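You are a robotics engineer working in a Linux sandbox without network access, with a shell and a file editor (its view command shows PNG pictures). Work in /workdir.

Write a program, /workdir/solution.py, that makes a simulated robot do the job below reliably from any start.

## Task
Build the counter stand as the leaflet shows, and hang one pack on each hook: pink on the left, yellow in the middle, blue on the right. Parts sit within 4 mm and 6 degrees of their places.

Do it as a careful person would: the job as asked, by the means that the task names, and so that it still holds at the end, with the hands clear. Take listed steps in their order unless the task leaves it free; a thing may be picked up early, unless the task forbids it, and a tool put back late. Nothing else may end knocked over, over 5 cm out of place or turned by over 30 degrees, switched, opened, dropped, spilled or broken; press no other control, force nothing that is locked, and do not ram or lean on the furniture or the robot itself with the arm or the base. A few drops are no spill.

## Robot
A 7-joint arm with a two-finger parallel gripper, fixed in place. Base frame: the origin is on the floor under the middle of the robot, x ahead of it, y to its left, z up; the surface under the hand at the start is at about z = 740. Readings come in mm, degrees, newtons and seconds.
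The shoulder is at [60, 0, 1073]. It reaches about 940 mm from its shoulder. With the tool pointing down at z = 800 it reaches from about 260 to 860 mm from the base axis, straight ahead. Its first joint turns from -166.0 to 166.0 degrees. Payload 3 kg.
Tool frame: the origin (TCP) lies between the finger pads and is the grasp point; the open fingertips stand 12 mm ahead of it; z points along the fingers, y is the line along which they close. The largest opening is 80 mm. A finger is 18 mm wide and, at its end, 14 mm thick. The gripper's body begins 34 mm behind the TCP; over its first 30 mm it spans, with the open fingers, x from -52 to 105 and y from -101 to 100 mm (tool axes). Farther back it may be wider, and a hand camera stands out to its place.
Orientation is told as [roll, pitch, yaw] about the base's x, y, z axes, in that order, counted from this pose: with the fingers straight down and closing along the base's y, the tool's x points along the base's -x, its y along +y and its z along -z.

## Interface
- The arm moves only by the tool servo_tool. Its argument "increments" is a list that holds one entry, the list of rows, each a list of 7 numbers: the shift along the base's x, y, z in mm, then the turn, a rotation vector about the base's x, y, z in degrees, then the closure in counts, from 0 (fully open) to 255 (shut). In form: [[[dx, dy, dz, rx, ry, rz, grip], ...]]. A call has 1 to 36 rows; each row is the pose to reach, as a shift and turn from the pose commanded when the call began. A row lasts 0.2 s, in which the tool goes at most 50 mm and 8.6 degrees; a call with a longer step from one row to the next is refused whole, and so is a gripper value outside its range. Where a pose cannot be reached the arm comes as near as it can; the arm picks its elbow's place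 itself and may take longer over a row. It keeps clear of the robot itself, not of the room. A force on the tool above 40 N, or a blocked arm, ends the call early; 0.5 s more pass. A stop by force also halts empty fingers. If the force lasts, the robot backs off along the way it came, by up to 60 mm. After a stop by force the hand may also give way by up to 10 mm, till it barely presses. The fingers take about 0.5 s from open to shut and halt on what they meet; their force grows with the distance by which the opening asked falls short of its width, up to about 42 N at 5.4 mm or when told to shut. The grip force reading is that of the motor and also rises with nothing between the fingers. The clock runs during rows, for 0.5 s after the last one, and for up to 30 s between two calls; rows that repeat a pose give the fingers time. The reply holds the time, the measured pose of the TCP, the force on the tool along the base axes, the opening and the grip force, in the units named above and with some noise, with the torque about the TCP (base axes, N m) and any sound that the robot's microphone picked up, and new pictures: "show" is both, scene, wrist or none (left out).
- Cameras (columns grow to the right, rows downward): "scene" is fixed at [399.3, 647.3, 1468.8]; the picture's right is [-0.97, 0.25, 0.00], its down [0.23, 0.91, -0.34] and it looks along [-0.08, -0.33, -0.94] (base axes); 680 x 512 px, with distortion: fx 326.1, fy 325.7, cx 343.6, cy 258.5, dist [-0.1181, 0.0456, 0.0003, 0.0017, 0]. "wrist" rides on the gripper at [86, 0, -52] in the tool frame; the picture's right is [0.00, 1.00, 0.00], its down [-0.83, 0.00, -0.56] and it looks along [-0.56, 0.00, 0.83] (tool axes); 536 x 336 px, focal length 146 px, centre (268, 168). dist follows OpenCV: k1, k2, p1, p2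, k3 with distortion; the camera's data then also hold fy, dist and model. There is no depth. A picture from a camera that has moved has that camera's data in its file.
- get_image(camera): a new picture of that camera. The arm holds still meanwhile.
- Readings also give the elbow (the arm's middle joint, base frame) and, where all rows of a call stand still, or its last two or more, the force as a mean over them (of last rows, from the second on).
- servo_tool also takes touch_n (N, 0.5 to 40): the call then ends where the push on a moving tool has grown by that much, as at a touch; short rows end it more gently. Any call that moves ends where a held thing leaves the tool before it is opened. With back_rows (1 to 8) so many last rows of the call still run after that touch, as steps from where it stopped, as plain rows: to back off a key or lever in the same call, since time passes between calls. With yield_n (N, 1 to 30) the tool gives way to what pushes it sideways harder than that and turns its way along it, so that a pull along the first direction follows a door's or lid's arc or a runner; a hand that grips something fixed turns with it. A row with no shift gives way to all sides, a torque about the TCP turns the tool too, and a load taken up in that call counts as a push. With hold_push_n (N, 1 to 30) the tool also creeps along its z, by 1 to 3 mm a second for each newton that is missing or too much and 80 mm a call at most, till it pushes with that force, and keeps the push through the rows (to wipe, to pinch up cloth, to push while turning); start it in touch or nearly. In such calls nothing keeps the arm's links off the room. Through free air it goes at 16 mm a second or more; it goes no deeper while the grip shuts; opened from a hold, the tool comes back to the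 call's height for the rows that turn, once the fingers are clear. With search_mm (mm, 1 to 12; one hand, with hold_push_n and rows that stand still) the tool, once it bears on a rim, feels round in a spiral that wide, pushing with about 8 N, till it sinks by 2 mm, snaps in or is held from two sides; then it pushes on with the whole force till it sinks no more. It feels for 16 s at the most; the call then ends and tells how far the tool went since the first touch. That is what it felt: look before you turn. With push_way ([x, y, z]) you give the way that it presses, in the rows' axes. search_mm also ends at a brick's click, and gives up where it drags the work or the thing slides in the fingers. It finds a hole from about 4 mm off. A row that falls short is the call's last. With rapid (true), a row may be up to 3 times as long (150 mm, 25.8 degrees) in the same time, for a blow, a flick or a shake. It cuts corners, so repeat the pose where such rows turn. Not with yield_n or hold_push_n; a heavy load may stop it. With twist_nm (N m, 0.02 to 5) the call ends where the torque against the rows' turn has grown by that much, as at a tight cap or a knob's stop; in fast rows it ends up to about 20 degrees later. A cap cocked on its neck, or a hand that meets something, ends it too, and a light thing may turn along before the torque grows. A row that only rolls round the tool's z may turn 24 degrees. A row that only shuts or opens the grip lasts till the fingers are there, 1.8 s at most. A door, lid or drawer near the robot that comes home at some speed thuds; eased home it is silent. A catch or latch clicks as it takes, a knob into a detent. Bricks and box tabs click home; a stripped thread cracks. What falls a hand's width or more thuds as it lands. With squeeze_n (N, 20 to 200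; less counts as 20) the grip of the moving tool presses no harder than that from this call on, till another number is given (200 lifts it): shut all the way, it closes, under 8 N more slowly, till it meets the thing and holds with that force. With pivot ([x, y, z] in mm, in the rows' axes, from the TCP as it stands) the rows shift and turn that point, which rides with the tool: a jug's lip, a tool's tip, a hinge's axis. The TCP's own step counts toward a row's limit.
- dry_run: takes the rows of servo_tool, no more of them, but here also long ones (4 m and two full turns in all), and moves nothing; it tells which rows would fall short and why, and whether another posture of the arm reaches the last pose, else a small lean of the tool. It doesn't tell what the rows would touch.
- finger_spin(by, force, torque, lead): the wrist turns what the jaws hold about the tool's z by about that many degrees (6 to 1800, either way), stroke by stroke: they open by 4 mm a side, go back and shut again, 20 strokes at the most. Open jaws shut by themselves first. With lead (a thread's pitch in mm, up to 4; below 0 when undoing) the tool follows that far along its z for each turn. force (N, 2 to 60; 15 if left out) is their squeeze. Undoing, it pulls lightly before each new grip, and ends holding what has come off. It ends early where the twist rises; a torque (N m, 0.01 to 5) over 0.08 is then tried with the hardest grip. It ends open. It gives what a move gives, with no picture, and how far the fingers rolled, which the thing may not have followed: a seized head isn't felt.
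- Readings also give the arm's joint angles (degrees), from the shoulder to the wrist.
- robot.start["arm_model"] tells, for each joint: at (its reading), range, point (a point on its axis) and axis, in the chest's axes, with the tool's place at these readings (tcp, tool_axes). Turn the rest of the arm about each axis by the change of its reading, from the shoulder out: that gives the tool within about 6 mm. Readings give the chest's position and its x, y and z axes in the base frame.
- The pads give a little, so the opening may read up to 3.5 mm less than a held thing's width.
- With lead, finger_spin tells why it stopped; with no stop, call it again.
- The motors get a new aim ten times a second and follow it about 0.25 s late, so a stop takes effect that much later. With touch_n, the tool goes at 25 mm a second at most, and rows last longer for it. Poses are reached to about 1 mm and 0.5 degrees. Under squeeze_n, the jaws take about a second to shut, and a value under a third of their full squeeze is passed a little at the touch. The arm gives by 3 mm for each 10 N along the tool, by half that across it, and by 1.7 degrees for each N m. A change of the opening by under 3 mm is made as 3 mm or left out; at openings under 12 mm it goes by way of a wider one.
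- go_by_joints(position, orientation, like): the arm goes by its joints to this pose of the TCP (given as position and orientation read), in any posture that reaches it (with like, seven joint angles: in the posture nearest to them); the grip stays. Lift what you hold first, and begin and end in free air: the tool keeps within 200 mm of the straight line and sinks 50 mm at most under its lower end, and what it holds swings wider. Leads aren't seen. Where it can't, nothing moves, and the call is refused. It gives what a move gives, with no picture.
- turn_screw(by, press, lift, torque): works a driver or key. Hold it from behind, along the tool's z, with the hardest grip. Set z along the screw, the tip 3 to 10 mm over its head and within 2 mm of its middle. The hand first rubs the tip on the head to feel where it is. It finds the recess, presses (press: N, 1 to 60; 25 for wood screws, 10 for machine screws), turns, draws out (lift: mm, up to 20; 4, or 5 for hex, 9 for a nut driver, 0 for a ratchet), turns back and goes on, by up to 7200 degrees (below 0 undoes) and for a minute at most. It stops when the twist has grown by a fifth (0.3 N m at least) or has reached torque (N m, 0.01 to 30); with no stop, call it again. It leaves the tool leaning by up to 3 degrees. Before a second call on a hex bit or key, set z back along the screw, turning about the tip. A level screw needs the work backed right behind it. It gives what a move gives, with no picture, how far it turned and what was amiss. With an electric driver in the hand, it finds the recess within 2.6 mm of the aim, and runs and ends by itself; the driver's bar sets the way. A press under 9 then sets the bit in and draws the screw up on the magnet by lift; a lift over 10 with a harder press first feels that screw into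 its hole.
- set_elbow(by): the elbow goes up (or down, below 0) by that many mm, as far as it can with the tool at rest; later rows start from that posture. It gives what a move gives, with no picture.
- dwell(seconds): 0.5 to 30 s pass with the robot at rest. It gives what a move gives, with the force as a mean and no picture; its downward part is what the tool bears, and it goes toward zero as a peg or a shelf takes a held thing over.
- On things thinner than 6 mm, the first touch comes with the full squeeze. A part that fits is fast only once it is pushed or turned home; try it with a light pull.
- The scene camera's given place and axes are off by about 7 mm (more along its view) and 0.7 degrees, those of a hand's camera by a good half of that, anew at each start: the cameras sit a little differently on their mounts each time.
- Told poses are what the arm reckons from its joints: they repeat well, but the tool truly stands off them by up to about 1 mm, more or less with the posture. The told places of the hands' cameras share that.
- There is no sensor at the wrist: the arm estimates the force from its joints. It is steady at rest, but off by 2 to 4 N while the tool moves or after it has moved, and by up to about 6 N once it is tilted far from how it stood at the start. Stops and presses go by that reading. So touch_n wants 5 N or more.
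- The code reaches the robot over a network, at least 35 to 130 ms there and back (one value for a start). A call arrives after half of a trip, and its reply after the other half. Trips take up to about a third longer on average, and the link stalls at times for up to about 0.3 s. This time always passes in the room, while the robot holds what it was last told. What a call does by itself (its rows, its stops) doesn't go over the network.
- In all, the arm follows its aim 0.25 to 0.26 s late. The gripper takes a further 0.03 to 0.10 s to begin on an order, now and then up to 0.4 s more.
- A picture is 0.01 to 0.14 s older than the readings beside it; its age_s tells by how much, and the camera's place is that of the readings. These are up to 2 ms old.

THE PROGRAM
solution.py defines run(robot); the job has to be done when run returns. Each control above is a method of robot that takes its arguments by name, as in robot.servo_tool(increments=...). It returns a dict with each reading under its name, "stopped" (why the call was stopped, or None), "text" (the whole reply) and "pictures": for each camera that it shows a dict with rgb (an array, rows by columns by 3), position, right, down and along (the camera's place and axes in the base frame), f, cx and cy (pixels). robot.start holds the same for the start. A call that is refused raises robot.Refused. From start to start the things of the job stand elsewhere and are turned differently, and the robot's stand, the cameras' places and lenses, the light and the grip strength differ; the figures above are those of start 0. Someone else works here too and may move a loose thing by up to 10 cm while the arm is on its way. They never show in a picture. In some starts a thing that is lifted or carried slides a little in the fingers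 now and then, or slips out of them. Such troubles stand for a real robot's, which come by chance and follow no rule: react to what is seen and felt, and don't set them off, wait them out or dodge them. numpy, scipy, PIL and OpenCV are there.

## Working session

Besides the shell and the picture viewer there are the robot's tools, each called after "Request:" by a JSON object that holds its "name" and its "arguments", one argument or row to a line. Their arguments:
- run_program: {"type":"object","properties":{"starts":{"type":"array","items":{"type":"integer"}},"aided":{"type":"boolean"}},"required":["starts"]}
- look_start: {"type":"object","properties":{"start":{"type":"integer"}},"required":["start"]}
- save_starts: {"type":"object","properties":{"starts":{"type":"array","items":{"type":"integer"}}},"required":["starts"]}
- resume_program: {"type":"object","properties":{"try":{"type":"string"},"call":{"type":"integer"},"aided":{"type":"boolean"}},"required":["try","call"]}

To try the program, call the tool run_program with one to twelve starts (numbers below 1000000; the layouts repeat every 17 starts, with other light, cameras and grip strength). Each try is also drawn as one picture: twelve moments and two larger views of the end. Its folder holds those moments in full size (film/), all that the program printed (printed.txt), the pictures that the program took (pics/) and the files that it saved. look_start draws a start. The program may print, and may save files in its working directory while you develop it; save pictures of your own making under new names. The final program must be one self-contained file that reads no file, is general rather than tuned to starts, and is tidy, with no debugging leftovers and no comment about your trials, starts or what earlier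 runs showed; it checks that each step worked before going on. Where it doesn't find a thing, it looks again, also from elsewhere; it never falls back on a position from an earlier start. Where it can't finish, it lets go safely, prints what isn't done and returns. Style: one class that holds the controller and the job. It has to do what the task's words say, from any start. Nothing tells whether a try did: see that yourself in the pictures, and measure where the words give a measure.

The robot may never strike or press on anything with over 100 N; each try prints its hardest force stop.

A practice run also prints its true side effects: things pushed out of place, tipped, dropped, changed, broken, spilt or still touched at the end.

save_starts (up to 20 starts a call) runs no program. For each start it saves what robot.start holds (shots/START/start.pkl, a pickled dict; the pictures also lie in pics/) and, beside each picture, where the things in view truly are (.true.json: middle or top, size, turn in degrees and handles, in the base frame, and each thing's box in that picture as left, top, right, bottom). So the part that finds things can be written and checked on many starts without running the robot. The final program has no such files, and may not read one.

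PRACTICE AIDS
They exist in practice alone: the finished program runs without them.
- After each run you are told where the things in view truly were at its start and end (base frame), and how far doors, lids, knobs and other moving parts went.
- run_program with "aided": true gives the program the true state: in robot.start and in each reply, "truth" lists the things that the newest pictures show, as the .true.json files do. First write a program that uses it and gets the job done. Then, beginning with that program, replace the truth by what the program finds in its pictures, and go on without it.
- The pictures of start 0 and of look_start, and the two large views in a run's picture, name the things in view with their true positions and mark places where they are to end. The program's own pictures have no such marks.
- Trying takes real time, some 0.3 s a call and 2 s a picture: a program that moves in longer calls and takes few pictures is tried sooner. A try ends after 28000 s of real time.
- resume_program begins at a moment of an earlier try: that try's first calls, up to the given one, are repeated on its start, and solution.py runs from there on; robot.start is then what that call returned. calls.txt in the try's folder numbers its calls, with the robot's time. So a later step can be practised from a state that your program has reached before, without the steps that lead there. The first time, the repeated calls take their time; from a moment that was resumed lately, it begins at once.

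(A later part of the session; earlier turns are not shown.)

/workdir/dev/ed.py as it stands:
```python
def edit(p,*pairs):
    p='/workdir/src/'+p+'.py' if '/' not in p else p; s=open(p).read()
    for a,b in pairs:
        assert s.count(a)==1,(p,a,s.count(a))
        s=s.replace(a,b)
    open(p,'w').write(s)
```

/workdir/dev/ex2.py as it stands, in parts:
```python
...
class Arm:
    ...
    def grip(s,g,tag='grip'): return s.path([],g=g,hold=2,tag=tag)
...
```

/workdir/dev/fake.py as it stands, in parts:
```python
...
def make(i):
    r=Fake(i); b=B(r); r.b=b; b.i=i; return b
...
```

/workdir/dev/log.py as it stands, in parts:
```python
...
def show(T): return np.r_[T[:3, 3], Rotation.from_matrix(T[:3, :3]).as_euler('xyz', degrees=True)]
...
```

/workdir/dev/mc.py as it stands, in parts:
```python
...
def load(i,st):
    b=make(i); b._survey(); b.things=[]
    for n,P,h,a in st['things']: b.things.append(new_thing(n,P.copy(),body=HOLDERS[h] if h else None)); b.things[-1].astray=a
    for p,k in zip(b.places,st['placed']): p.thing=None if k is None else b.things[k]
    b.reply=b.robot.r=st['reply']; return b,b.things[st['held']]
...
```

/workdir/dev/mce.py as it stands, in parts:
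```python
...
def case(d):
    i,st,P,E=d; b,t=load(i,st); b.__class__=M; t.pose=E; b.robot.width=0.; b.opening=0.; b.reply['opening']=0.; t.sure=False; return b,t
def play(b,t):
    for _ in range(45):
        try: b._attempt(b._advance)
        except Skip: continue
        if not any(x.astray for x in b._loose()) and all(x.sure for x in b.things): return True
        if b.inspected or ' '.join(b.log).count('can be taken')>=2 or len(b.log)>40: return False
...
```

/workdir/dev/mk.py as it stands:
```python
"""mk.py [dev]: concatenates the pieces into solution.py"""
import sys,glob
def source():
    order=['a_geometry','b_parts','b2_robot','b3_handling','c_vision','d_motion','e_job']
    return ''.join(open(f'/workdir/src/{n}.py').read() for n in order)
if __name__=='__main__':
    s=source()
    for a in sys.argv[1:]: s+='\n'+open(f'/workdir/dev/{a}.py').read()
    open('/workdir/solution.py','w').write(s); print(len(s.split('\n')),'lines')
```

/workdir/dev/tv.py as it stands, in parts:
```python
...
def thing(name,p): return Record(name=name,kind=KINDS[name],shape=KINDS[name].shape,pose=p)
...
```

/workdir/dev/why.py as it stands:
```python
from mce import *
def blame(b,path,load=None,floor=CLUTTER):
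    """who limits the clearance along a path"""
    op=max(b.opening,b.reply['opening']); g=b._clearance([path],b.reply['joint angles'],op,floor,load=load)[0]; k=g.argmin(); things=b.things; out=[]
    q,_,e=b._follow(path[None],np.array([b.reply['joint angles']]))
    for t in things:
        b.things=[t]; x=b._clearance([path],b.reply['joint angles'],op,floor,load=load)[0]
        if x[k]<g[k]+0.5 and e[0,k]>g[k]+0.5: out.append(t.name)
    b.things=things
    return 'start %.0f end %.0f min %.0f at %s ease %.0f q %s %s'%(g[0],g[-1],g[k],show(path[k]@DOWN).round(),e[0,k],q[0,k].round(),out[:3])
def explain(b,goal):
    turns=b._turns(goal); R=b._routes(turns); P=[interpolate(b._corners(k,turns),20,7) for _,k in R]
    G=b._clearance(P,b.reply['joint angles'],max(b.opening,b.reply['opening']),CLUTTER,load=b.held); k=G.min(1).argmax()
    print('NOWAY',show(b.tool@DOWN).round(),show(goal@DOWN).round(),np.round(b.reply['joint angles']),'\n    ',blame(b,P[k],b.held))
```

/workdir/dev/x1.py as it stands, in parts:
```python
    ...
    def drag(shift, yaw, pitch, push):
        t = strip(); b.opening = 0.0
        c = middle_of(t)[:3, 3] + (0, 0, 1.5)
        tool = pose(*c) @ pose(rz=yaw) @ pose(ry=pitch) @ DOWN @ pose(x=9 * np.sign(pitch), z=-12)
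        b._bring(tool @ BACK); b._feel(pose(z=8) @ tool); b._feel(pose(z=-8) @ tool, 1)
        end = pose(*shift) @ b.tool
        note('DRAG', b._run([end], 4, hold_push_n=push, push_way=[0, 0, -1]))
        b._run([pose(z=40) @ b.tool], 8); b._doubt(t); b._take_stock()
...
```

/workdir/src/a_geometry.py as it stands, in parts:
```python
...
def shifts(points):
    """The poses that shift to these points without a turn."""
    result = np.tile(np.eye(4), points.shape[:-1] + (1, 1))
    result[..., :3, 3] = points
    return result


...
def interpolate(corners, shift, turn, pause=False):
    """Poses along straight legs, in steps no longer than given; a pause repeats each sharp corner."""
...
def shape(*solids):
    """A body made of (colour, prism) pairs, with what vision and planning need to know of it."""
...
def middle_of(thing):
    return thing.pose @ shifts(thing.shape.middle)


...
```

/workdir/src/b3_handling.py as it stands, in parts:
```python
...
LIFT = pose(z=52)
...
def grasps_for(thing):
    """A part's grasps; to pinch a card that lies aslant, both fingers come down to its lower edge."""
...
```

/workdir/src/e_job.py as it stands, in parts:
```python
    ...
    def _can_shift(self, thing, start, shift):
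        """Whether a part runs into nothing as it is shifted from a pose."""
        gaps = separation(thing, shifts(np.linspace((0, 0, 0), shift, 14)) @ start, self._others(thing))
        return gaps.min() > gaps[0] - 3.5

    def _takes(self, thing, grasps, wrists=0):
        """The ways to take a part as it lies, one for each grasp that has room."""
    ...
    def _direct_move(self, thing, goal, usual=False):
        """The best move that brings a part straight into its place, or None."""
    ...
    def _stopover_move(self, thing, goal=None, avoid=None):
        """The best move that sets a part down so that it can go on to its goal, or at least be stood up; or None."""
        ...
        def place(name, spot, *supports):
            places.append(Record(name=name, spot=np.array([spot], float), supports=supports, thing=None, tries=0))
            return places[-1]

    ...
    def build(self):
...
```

```bash
sleep 400; cat /tmp/n1.txt /tmp/n2.txt | cut -c1-200
```

```text
OK  1 upright#0 L4 [70,59,14] -x0 DRAG[17,-10] up:15(t0) ->[-210,10,0] up:1(t25) 12s
OK  3 upright#1 L4 [-74,-280,96] +x39 up:1(t78) 1s
OK  4 strip#2 L4 [-156,117,18] +x9 DRAG[10,-17] st:20(t7s) !5 ->[-9,125,300] st:0(t90) 21s
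OK  5 strip#2 L4 [-164,121,18] -x8 DRAG[0,-130] st:19(t7s) ->[18,-140,300] st:0(t90) 20s
OK  6 bar#3 L4 [-75,258,19] -z0 DRAG[0,-80] stuck0 DRAG[39,-23] stuck2 DRAG[-69,-40] stuck0 DRAG[-113,-65] stuck0 DRAG[40,-69] stuck0 DRAG[-130,0] stuck3 DRAG[0,-20] stuck0 D 217s
OK  7 bar#3 L4 [-20,4,24] +z0 ba:2(t0) NOWAY NOWAY 4s
OK  8 hook#4 L4 [-164,-357,42] -x0 pi:6 ->[37,-140,306] ho:14(t22) pi:9(t90) 24s
OK  9 hook#4 L4 [-166,-375,17] -y0 DRAG[10,-17] DRAG[0,-45] ho:21(t22) NOWAY 16s
OK  10 hook#5 L4 [-69,83,21] -y0 DRAG[0,130] stuck8 ho:35(t19) ->[-2,143,306] ho:18(t90) 14s
OK  11 hook#5 L4 [-204,100,7] -y5 ho:38(t27) ->[-2,143,306] NOWAY !5 ho:18(t90) 11s
OK  12 hook#6 L4 [-59,-328,7] -y5 ho:32(t27) 10s
OK  13 hook#6 L4 [-62,-311,7] +y5 DRAG[0,-45] ho:27(t21) ->[-210,10,9] ho:14(t22) 15s
BAD 14 blue#7 L4 [-72,-87,72] +z11 DRAG[-10,17] [no blue] [no blue] 16s
OK  15 blue#7 L4 [-268,-253,7] +x0 bl:10(t0s) 2s
OK  16 pink#8 L4 [-180,-190,23] +x26 pi:21(t26s) ->[37,-140,306] pi:9(t90) 7s
OK  17 pink#8 L4 [-226,19,7] +x0 pi:25(t22s) ->[37,-140,306] pi:9(t90) 7s
OK  18 yellow#9 L4 [-137,-252,28] -x22 ye:23(t22s) ->[0,103,306] ye:9(t90) 6s
OK  19 yellow#9 L4 [-87,-68,62] -x15 DRAG[-80,0] stuck1 ye:30(t34) ->[37,-140,306] !5 ye:9(t90) 13s
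OK  20 bar#10 L4 [-38,12,120] +z0 ba:23(t0r17) NOWAY NOWAY 4s
BAD 21 bar#10 L4 [-82,309,20] -x28 DRAG[0,-130] stuck0 DRAG[-65,-113] stuck0 DRAG[-80,0] [met] DRAG[-65,-113] stuck0 [met] DRAG[0,-80] stuck0 [met] ba:22(t36r17) NOWAY NOWAY  206s
OK  22 hook#11 L4 [-57,-427,9] -y0 ho:44(t0) ->[-180,10,9] ho:21(t22) 11s
OK  23 hook#11 L4 [-60,-430,9] -y0 ho:40(t22) ->[-210,10,9] ho:19(t22) 13s
OK  24 hook#12 L4 [-178,-125,8] +y1 ho:24(t21) ->[-210,10,9] ho:12(t45) 13s
OK  25 hook#12 L4 [-43,-266,31] +z36 ho:12(t38) 3s
OK  26 hook#13 L4 [-61,-264,7] -y5 DRAG[-17,-10] [met] DRAG[10,-17] ho:20(t22) ->[-212,-17,7] ho:9(t22) 34s
OK  27 hook#13 L4 [-40,-183,14] -z42 DRAG[-45,0] DRAG[-113,65] stuck0 DRAG[-69,40] stuck1 ho:31(t42) ->[-3,-140,306] ho:8(t22) 28s
OK  28 blue#14 L4 [-142,-262,26] +x6 bl:8(t3s) 2s
OK  29 blue#14 L4 [-75,-279,7] -x3 DRAG[10,-17] DRAG[0,-80] DRAG[0,-45] DRAG[-10,-17] DRAG[17,-10] bl:9(t0s) 31s
OK  30 pink#15 L4 [-95,-403,17] -x20 pi:21(t20s) ->[19,-108,306] pi:9(t90) 5s
OK  31 pink#15 L4 [-246,-269,8] +x4 pi:27(t18s) ->[37,-140,306] pi:9(t90) 5s
OK  32 yellow#16 L4 [-242,-396,7] +x3 ye:16(t3s) 2s
OK  33 yellow#16 L4 [-143,-413,26] -x6 ye:18(t6s) 2s
OK  34 header#17 L4 [-73,385,54] +z2 he:0(t2) 1s
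OK  35 header#17 L4 [-78,413,15] -x6 he:14(t4s) ->[30,-122,300] he:2(t90) 7s
OK  36 bar#0 L12 [66,101,15] +z2 ba:16(t20r6) ->[-210,10,0] ba:2(t0) 13s
OK  37 bar#0 L12 [68,102,15] +z2 ba:15(t20r6) ->[-210,10,0] ba:2(t0) 13s
OK  38 upright#0 L12 [-81,-259,93] -y29 up:7(t29) ba:2(t0) 4s
OK  41 upright#1 L12 [-113,-140,29] -x6 up:15(t6) ba:2(t0) 3s
OK  42 strip#2 L12 [-66,1,14] -x0 DRAG[20,0] st:17(t0s) ->[18,-140,300] st:0(t90) ba:2(t0) 24s
OK  43 strip#2 L12 [-137,242,25] +z10 st:0(t10) ba:2(t0) 2s
OK  44 bar#3 L12 [-65,-5,24] +x25 DRAG[0,130] ba:16(t1) ->[10,-140,303] ba:3(t90) 27s
OK  45 bar#3 L12 [-129,-2,11] +z0 DRAG[-39,22] ba:3(t0) 16s
OK  46 hook#4 L12 [-56,-280,19] +y44 ho:3 ->[-180,10,18] ho:2(t19) DRAG[0,-80] stuck4 DRAG[-10,17] ho:2(t12) DRAG[0,-130] ho:28(t0) ->[-210,10,9] ho:12(t45) 57s
OK  108 header#17 L3 [-73,392,50] +z9 he:0(t9) 1s
OK  109 header#17 L3 [-72,351,21] +x0 he:22(t0s) 2s
OK  111 upright#0 L1 [63,171,31] -y9 up:6(t9) 1s
OK  112 upright#1 L1 [-71,-193,32] -y18 up:8(t31) 1s
OK  114 strip#2 L1 [-60,345,20] +x25 DRAG[80,0] DRAG[-80,0] stuck8 DRAG[-130,0] stuck0 DRAG[80,0] st:18(t5s) ->[0,122,300] st:0(t90) 49s
OK  115 strip#2 L1 [-137,322,17] +x27 DRAG[-80,0] st:20(t12s) ->[0,122,300] st:0(t90) 15s
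OK  116 bar#3 L1 [-160,3,11] +z0 ba:6(t0) 3s
OK  117 bar#3 L1 [-36,2,24] +z0 ba:2(t0) NOWAY NOWAY 3s
OK  118 hook#4 L1 [-65,-24,20] -y5 DRAG[0,-130] DRAG[-10,-17] ho:25(t0) ->[3,-138,306] ho:10(t45) 19s
OK  119 hook#4 L1 [-51,-322,19] +y34 DRAG[-22,39] ho:23(t0) ->[1,137,306] ho:6(t90) 17s
OK  120 hook#5 L1 [-40,-347,35] +x37 ho:19(t31) ->[-180,-20,18] ho:4(t19) 9s
OK  121 hook#5 L1 [-45,-288,34] -x0 ho:26(t0) ->[-208,-17,7] ho:15(t45) 12s
OK  122 hook#6 L1 [-118,-231,20] -y40 DRAG[23,-39] DRAG[40,-69] ho:22(t1) ->[-2,143,306] ho:7(t90) 27s
OK  123 hook#6 L1 [-78,-296,7] -y5 ho:26(t5) ->[-2,143,306] ho:7(t90) 12s
OK  124 blue#7 L1 [-80,-88,79] +z39 DRAG[-113,-65] stuck0 DRAG[-39,-23] bl:26(t22s) ->[0,103,306] bl:9(t90) 16s
OK  125 blue#7 L1 [-191,-252,28] +x9 DRAG[-20,0] bl:26(t41s) ->[0,103,306] bl:9(t90) 13s
OK  126 pink#8 L1 [-175,-306,46] -x40 pi:29(t40s) ->[32,-122,306] pi:9(t90) 6s
OK  127 pink#8 L1 [-204,-242,22] +x41 DRAG[0,130] pi:25(t22s) ->[32,-122,306] pi:9(t90) 18s
OK  128 yellow#9 L1 [-49,5,70] +z8  2s
OK  129 yellow#9 L1 [-146,1,15] -x14 ye:25(t8s) ->[19,-108,306] ye:9(t90) 7s
OK  130 bar#10 L1 [-70,298,23] -x21 ba:9(t31) 4s
OK  131 bar#10 L1 [-76,285,26] +z18 ba:0(t18) 2s
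OK  132 hook#11 L1 [-75,-383,7] +y5 DRAG[0,45] DRAG[0,-20] ho:35(t0) ->[-180,-20,9] ho:14(t22) 20s
OK  133 hook#11 L1 [-51,-412,19] -y32 DRAG[-39,-23] DRAG[39,-23] stuck6 DRAG[17,10] stuck1 ho:28(t0) ->[3,142,306] ho:6(t90) 26s
OK  134 hook#12 L1 [-62,-344,7] +y5 DRAG[0,-80] ho:13(t22) 7s
BAD 135 hook#12 L1 [-75,-219,7] -z28 DRAG[-10,-17] !2 DRAG[-65,113] stuck2 DRAG[-65,113] stuck0 DRAG[-17,10] stuck7 DRAG[23,-39] DRAG[10,-17] DRAG[0,-130] DRAG[0,-45] DRAG[45 125s
OK  136 hook#13 L1 [-38,-227,48] +z10 ho:2(t33) 2s
BAD 137 hook#13 L1 [-22,-195,7] +y5 DRAG[10,-17] !5 stuck1 DRAG[10,-17] stuck0 DRAG[10,-17] stuck0 DRAG[10,-17] stuck0 DRAG[10,-17] stuck0 DRAG[10,-17] stuck0 DRAG[10,-17] st 113s
OK  138 blue#14 L1 [-79,-321,7] -x3 bl:21(t3s) ->[0,103,306] bl:9(t90) 6s
OK  139 blue#14 L1 [-168,-270,27] +x0 bl:22(t45s) 3s
OK  140 pink#15 L1 [-127,-118,26] -y38 DRAG[-39,22] DRAG[-69,-40] pi:25(t22s) ->[32,-122,306] pi:9(t90) 29s
OK  141 pink#15 L1 [-176,-365,52] +z15 pi:10(t15) 3s
OK  142 yellow#16 L1 [-88,-172,17] -x24 DRAG[-45,0] ye:27(t15s) ->[0,103,306] ye:9(t90) 12s
OK  143 yellow#16 L1 [-240,-405,11] +x12 ye:21(t12s) ->[32,-122,306] ye:9(t90) 6s
OK  144 header#17 L1 [68,105,12] +x7 NOWAY NOWAY DRAG[40,69] !5 he:25(t1s) NOWAY 18s
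OK  145 header#17 L1 [-83,429,13] -x19 [met] [met] DRAG[0,45] he:18(t0s) ->[35,140,300] he:2(t90) 33s
OK  146 upright#0 L7 [-81,-217,87] +y27 up:3(t77) 3s
OK  147 upright#0 L7 [108,163,10] +y0 up:14(t0) 2s
OK  150 strip#2 L7 [-116,-2,14] +z43 DRAG[-45,0] st:17(t0s) ->[9,155,300] st:0(t90) 33s
OK  151 strip#2 L7 [-133,258,21] -x42 st:43(t48r17) ->[0,122,300] st:0(t90) 8s
OK  152 bar#3 L7 [-55,3,20] +x0 ba:25(t22) ->[10,-140,303] ba:3(t90) 13s
OK  153 bar#3 L7 [-75,259,19] -z0 DRAG[0,-80] stuck0 DRAG[-113,-65] stuck1 DRAG[69,-40] stuck0 DRAG[-10,-17] stuck0 DRAG[-40,-69] stuck0 DRAG[-130,0] stuck2 DRAG[-45,0] stuck 121s
OK  154 hook#4 L7 [-41,-325,31] +x51 DRAG[-40,69] ho:23(t22) ->[1,137,306] ho:6(t90) 22s
OK  155 hook#4 L7 [-47,-338,30] -y43 DRAG[-22,39] ho:18(t27) 20s
OK  156 hook#5 L7 [-149,29,7] -y5 ho:98(t5) ->[-180,10,9] ho:29(t22) ->[-207,12,7] ho:16(t68) 19s
BAD 157 hook#5 L7 [43,38,15] -y19 [no hook] BLIND [no hook] 11s
OK  158 hook#6 L7 [-78,-316,9] +y0 DRAG[10,-17] ho:21(t0) ->[1,137,306] ho:6(t90) 20s
BAD 159 hook#6 L7 [-52,-18,21] +y0 [no hook] [no hook] 11s
OK  160 blue#7 L7 [-188,-240,65] +z1 bl:8(t1) 2s
OK  161 blue#7 L7 [-180,-267,52] +z20 bl:9(t20) 2s
OK  162 pink#8 L7 [-234,-237,16] +x17 pi:25(t8s) ->[18,108,306] pi:9(t90) 6s
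OK  163 pink#8 L7 [-147,-286,60] +z34 pi:15(t34) 3s
OK  164 yellow#9 L7 [-218,-176,13] +x13 ye:24(t7s) ->[0,103,306] ye:9(t90) 7s
OK  165 yellow#9 L7 [-177,-246,26] +x7 ye:26(t38) !5 3s
OK  166 bar#10 L7 [-33,9,119] +z35 ba:20(t58r11) 12s
OK  167 bar#10 L7 [-59,10,118] +x9 ba:14(t98r-17) !6 4s
```

```bash
cd /workdir/dev; pkill -f "mce.py 2"; ./py <<'E'
from ed import edit
edit('e_job',
('''            if drag and drag.strain < strain - 5:''','''            if drag and drag.strain + 7 * len(self.dragged) < strain - 5:'''),
('''        thing.pose, thing.astray, place.thing = goal, False, thing
''','''        thing.pose, thing.astray, place.thing, self.dragged = goal, False, thing, []
'''))
edit('b3_handling',('for pitch in (0, 20, -20, 45)])','for pitch in (0, 15, -15, 30, 45, 60)])'))
E
cat >> why.py <<'E'
class X(M):
    def _easy_move(s,t,goal):
        tk=s._takes(t,grasps_for(t)); d=s._direct_move(t,goal); so=s._stopover_move(t,goal)
        m=super()._easy_move(t,goal)
        print('  ',t.name,show(middle_of(t)).round(),'lift',s._can_shift(t,t.pose,LIFT[:3,3]),'takes',len(tk),'%.0f'%min([99]+[x.cost for x in tk]),'direct',d and '%.0f/%.0f'%(d.strain,d.cost),'stop',so and '%.0f/%.0f'%(so.strain,so.cost),'->',m and m.shift is not None and (m.shift.round(),round(m.strain),round(m.cost)),flush=True)
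        return m
if __name__=='__main__':
    D=pickle.load(open('/tmp/drops_%s.pkl'%sys.argv[1],'rb'))
    for k in map(int,sys.argv[2:]):
        b,t=case(D[k]); b.__class__=X; print(k,show(inv(b.frame)@shifts(b.arm.points[1]))[:3]); print(play(b,t),*b.log)
E
export OMP_NUM_THREADS=1; timeout 500 python3 why.py 2 29 6 156 157 > /tmp/w1.txt & timeout 500 python3 why.py 2 135 137 159 14 21 > /tmp/w2.txt; wait; cat /tmp/w1.txt /tmp/w2.txt | sed 's/  */ /g; s/\. / /g' | cut -c1-260
```

```text
29 [-530 150 333.]
 blue [ -75 -279 7 -180 -87 -72.] lift True takes 0 99 direct None stop None -> (array([ 10., -17., 0.]), 25, 0)
 blue [ -71 -292 7 166 90 89.] lift True takes 0 99 direct None stop None -> None
 blue [ -71 -372 7 163 90 86.] lift True takes 0 99 direct None stop None -> None
 blue [ -71 -417 7 159 90 82.] lift True takes 0 99 direct None stop None -> None
 blue [ -78 -436 7 -9 90 -90.] lift True takes 0 99 direct None stop None -> (array([ 17., -10., 0.]), 8, 18)
 blue [ -62 -448 9 94 -85 8.] lift True takes 4 10 direct 10/10 stop 10/22 -> False
True DRAG[10, -17] DRAG[0, -80] DRAG[0, -45] DRAG[-10, -17] DRAG[17, -10] bl:10(t0s)
6 [-530 150 333.]
 bar [-75 258 19 180 -0 -89.] lift True takes 0 99 direct None stop None -> (array([ -0., -80., 0.]), 8, -3)
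 bar [-75 258 19 180 -0 -89.] lift True takes 0 99 direct None stop None -> (array([ 39., -23., 0.]), 6, 2)
 bar [-67 253 19 180 -0 -89.] lift True takes 64 20 direct None stop 21/29 -> False
 bar [-67 253 19 180 -0 -89.] lift True takes 64 20 direct None stop 21/30 -> (array([-69., -40., 0.]), 6, 2)
 bar [-67 253 19 180 -0 -89.] lift True takes 64 20 direct None stop 21/29 -> False
 bar [-67 253 19 180 -0 -89.] lift True takes 64 20 direct None stop 21/30 -> False
 bar [-67 253 19 180 -0 -89.] lift True takes 64 20 direct None stop 22/31 -> False
True DRAG[0, -80] stuck0 DRAG[39, -23] stuck2 [met] DRAG[-69, -40] stuck0 [met] [met] ba:31(t22) ->[0, 130, 303] ba:3(t90)
156 [-647.7 57.6 333.1]
 hook [-149 29 7 -90 -5 -98.] lift True takes 8 17 direct None stop 17/98 -> False
 hook [-194 -13 9 -90 -0 60.] lift True takes 15 12 direct None stop 13/29 -> False
 hook [-208 11 34 -51 90 159.] lift True takes 27 6 direct 8/16 stop 6/22 -> False
True ho:98(t5) ->[-180, 10, 9] ho:29(t22) ->[-207, 12, 7] ho:16(t68)
157 [-647.7 57.6 333.1]
 hook [ 43 38 15 -90 -19 142.] lift True takes 0 99 direct None stop None -> None
 hook [ 43 38 15 -90 -19 142.] lift True takes 0 99 direct None stop None -> None
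 hook [ 43 38 15 -90 -19 142.] lift True takes 0 99 direct None stop None -> None
 hook [ 43 38 15 -90 -19 142.] lift True takes 0 99 direct None stop None -> None
 hook [ 43 38 15 -90 -19 142.] lift True takes 0 99 direct None stop None -> None
 hook [ 43 38 15 -90 -19 142.] lift True takes 0 99 direct None stop None -> None
False [no hook can be taken] BLIND [no hook can be taken]
135 [-547.2 8 333.1]
 hook [ -75 -219 7 -180 -28 -81.] lift True takes 0 99 direct None stop None -> (array([-10., -17., 0.]), 20, 2)
 hook [ -85 -236 6 -180 -30 -81.] lift True takes 0 99 direct None stop None -> (array([-65., 113., 0.]), 16, 4)
 hook [ -98 -213 6 -180 -30 -81.] lift True takes 0 99 direct None stop None -> (array([-65., 113., 0.]), 15, 7)
 hook [ -98 -213 6 -180 -30 -81.] lift True takes 0 99 direct None stop None -> (array([-17., 10., 0.]), 18, 5)
 hook [-111 -206 6 -180 -30 -81.] lift True takes 0 99 direct None stop None -> None
 hook [-111 -206 6 -180 -30 -81.] lift True takes 0 99 direct None stop None -> None
 hook [ -71 -276 6 -180 -30 -81.] lift True takes 2 16 direct None stop None -> None
 hook [ -71 -276 6 -180 -30 -81.] lift True takes 8 10 direct None stop None -> None
 hook [ -71 -276 6 -180 -30 -81.] lift True takes 8 10 direct None stop None -> None
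 hook [ -71 -276 6 -180 -30 -81.] lift True takes 8 10 direct None stop None -> None
 hook [ -71 -276 6 -180 -30 -81.] lift True takes 8 10 direct None stop None -> None
 hook [ -71 -276 6 -180 -30 -81.] lift True takes 8 10 direct None stop None -> None
 hook [ -71 -276 6 -180 -30 -81.] lift True takes 8 10 direct None stop None -> None
 hook [ -71 -276 6 -180 -30 -81.] lift True takes 8 10 direct None stop None -> None
 hook [ -71 -276 6 -180 -30 -81.] lift True takes 8 10 direct None stop None -> None
 hook [ -71 -276 6 -180 -30 -81.] lift True takes 8 10 direct None stop None -> None
 hook [ -71 -276 6 -180 -30 -81.] lift True takes 8 10 direct None stop None -> None
 hook [ -71 -276 6 -180 -30 -81.] lift True takes 8 10 direct None stop None -> None
 hook [ -71 -276 6 -180 -30 -81.] lift True takes 8 10 direct None stop None -> None
 hook [ -71 -276 6 -180 -30 -81.] lift True takes 8 10 direct None stop None -> None
 hook [ -71 -276 6 -180 -30 -81.] lift True takes 8 10 direct None stop None -> None
False DRAG[-10, -17] DRAG[-65, 113] stuck2 DRAG[-65, 113] stuck0 DRAG[-17, 10] stuck7 DRAG[40, -69] bl:6 ->[32, -122, 306] bl:6(t90) ->[32, -122, 306] bl:6(t90) ->[32, -122, 306] bl:6(t90) ->[32, -122, 306] bl:6(t90) ->[32, -122, 306] bl:6(t90) ->[32, -122, 30
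137 [-547.2 8 333.1]
 hook [ -22 -195 7 90 -5 36.] lift True takes 0 99 direct None stop None -> None
 hook [ -21 -197 7 90 -5 36.] lift True takes 0 99 direct None stop None -> None
 hook [ -21 -197 7 90 -5 36.] lift True takes 0 99 direct None stop None -> None
 hook [ -21 -197 7 90 -5 36.] lift True takes 0 99 direct None stop None -> None
 hook [ -21 -197 7 90 -5 36.] lift True takes 0 99 direct None stop None -> None
 hook [ -21 -197 7 90 -5 36.] lift True takes 0 99 direct None stop None -> None
 hook [ -21 -197 7 90 -5 36.] lift True takes 0 99 direct None stop None -> None
 hook [ -21 -197 7 90 -5 36.] lift True takes 0 99 direct None stop None -> None
 hook [ -21 -197 7 90 -5 36.] lift True takes 0 99 direct None stop None -> None
 hook [ -21 -197 7 90 -5 36.] lift True takes 0 99 direct None stop None -> None
 hook [ -21 -197 7 90 -5 36.] lift True takes 0 99 direct None stop None -> None
 hook [ -21 -197 7 90 -5 36.] lift True takes 0 99 direct None stop None -> None
 hook [ -21 -197 7 90 -5 36.] lift True takes 0 99 direct None stop None -> None
 hook [ -21 -197 7 90 -5 36.] lift True takes 0 99 direct None stop None -> None
 hook [ -21 -197 7 90 -5 36.] lift True takes 0 99 direct None stop None -> None
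 hook [ -21 -197 7 90 -5 36.] lift True takes 0 99 direct None stop None -> None
False DRAG[10, -17] !5 stuck1 DRAG[10, -17] stuck0 DRAG[10, -17] stuck0 DRAG[10, -17] stuck0 DRAG[10, -17] stuck0 DRAG[10, -17] stuck0 DRAG[10, -17] stuck0 DRAG[10, -17] stuck0 DRAG[10, -17] stuck0 DRAG[10, -17] stuck0 DRAG[10, -17] stuck0 DRAG[10, -17] stuck0
159 [-647.7 57.6 333.1]
 hook [-52 -18 21 90 -0 117.] lift True takes 0 99 direct None stop None -> None
 hook [-52 -18 21 90 -0 117.] lift False takes 0 99 direct None stop None -> None
 hook [-52 -18 21 90 -0 117.] lift False takes 0 99 direct None stop None -> None
 hook [-52 -18 21 90 -0 117.] lift False takes 0 99 direct None stop None -> None
 hook [-52 -18 21 90 -0 117.] lift False takes 0 99 direct None stop None -> None
False [no hook can be taken] [no hook can be taken]
14 [-530 150 333.]
 blue [-72 -87 72 -11 -0 -12.] lift False takes 0 99 direct None stop None -> (array([-10., 17., 0.]), 0, 1)
 blue [-41 -89 31 0 68 -25.] lift True takes 0 99 direct None stop None -> None
```

```bash
cd /workdir/dev; cat > rt.py <<'E'
from fake import *
class R(B):
    def _go(s,corners,**o):
        if s.held:
            P=[show(c@s.grip@shifts(s.held.shape.middle))[[0,1,2,5]].round().astype(int).tolist() for c in [s.tool,*corners]]
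            P=[p for k,p in enumerate(P) if k==0 or p!=P[k-1]]
            print(s.held.name[:3],len(interpolate([s.tool,*corners],30,7.5,True)),' '.join('%d,%d,%d%s'%(*p[:3],'/%d'%p[3] if abs(p[3])>4 else '') for p in P))
        super()._go(corners,**o)
for i in map(int,sys.argv[1:]):
    b=make(i); b.__class__=R; b.build(); print(*b.log)
E
OMP_NUM_THREADS=1 python3 rt.py 4
```

```text
upr 17 59,-250,202 59,-250,215 22,-55,215 -6,140,215
upr 10 59,-330,202 59,-330,215 -6,-140,215
str 38 -94,334,79/83 -94,334,149/83 -135,334,379/83 -145,161,379/42 -165,0,379 -99,0,144 -99,0,74
bar 34 -76,235,72/90 -76,235,82/90 -115,235,326/90 -115,119,326/45 -115,3,326 -37,3,156 -37,3,146
hoo 31 -37,-425,91 -37,-425,161 -192,-425,165 -192,-85,165 -41,-85,165
hoo 32 -37,-305,91 -37,-305,101 -141,-305,285 -141,85,285 -41,85,175 -41,85,165
hoo 30 -37,-345,91 -37,-345,345 -41,0,345 -41,0,165
blu 21 -131,-320,106 -131,-320,116 -165,-320,176 -165,-85,176 -88,-85,112 -88,-85,102
pin 36 -131,-400,106 -131,-400,116 -165,-400,286 -165,85,286 -127,85,199 -88,85,112 -88,85,102
yel 22 -131,-240,106 -131,-240,116 -165,-240,226 -165,0,226 -88,0,112 -88,0,102
bar 28 -76,286,75/90 -76,286,338/90 -59,189,336/61 -46,94,336/32 -37,3,338 -37,3,268
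hoo 26 -37,-385,91 -37,-385,101 -141,-385,287 -141,-85,287 -41,-85,287
hoo 27 -37,-265,91 -37,-265,357 -41,85,357 -41,85,287
hoo 23 -37,-225,91 -37,-225,357 -41,0,357 -41,0,287
blu 17 -189,-240,106 -189,-240,176 -165,-240,224 -165,-85,224 -88,-85,224
pin 21 -189,-320,106 -189,-320,176 -189,-320,200 -189,-320,224 -88,85,224
yel 25 -189,-400,106 -189,-400,116 -165,-400,224 -165,0,224 -88,0,224
hea 25 -75,386,91/90 -75,386,355/90 -37,192,355/45 1,0,355
The stand is built and the packs hang on their hooks.
up:0 up:0 st:2 ba:0 ho:4 ho:2 ho:0 bl:9 pi:9 ye:9 ba:7(t2r11) ho:1 ho:2 ho:4 bl:9 pi:9 ye:9 he:0
```

```bash
cd /workdir; ls; wc -l src/*; ls dev; ls tries 2>/dev/null | tail -20
```

```text
dev
pics
runs
shots
solution.py
src
start0
v
  240 src/a_geometry.py
   35 src/b2_robot.py
  185 src/b3_handling.py
  141 src/b_parts.py
  377 src/c_vision.py
  223 src/d_motion.py
  590 src/e_job.py
 1791 total
all.pkl
arm.py
b1.pkl
b2.pkl
b3.pkl
cs.py
drop.py
ed.py
ev.sh
ex1.py
ex2.py
ex3.py
ex_base.py
fake.py
fitlib.py
gd.py
ge.py
h1.py
lib.py
log.py
loose.pkl
ls.sh
m_base.py
m_parts.py
mc.py
mce.py
mk.py
ms.py
o2
off.py
phys.py
py
r1.py
r2.py
replay.py
resume.py
rt.py
slides.py
src_v1
src_v2
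srch.py
st.py
stray.py
t1.py
t2.py
t3.py
t4.py
t5.py
t6.py
tv.py
ub.pkl
why.py
x1.py
```

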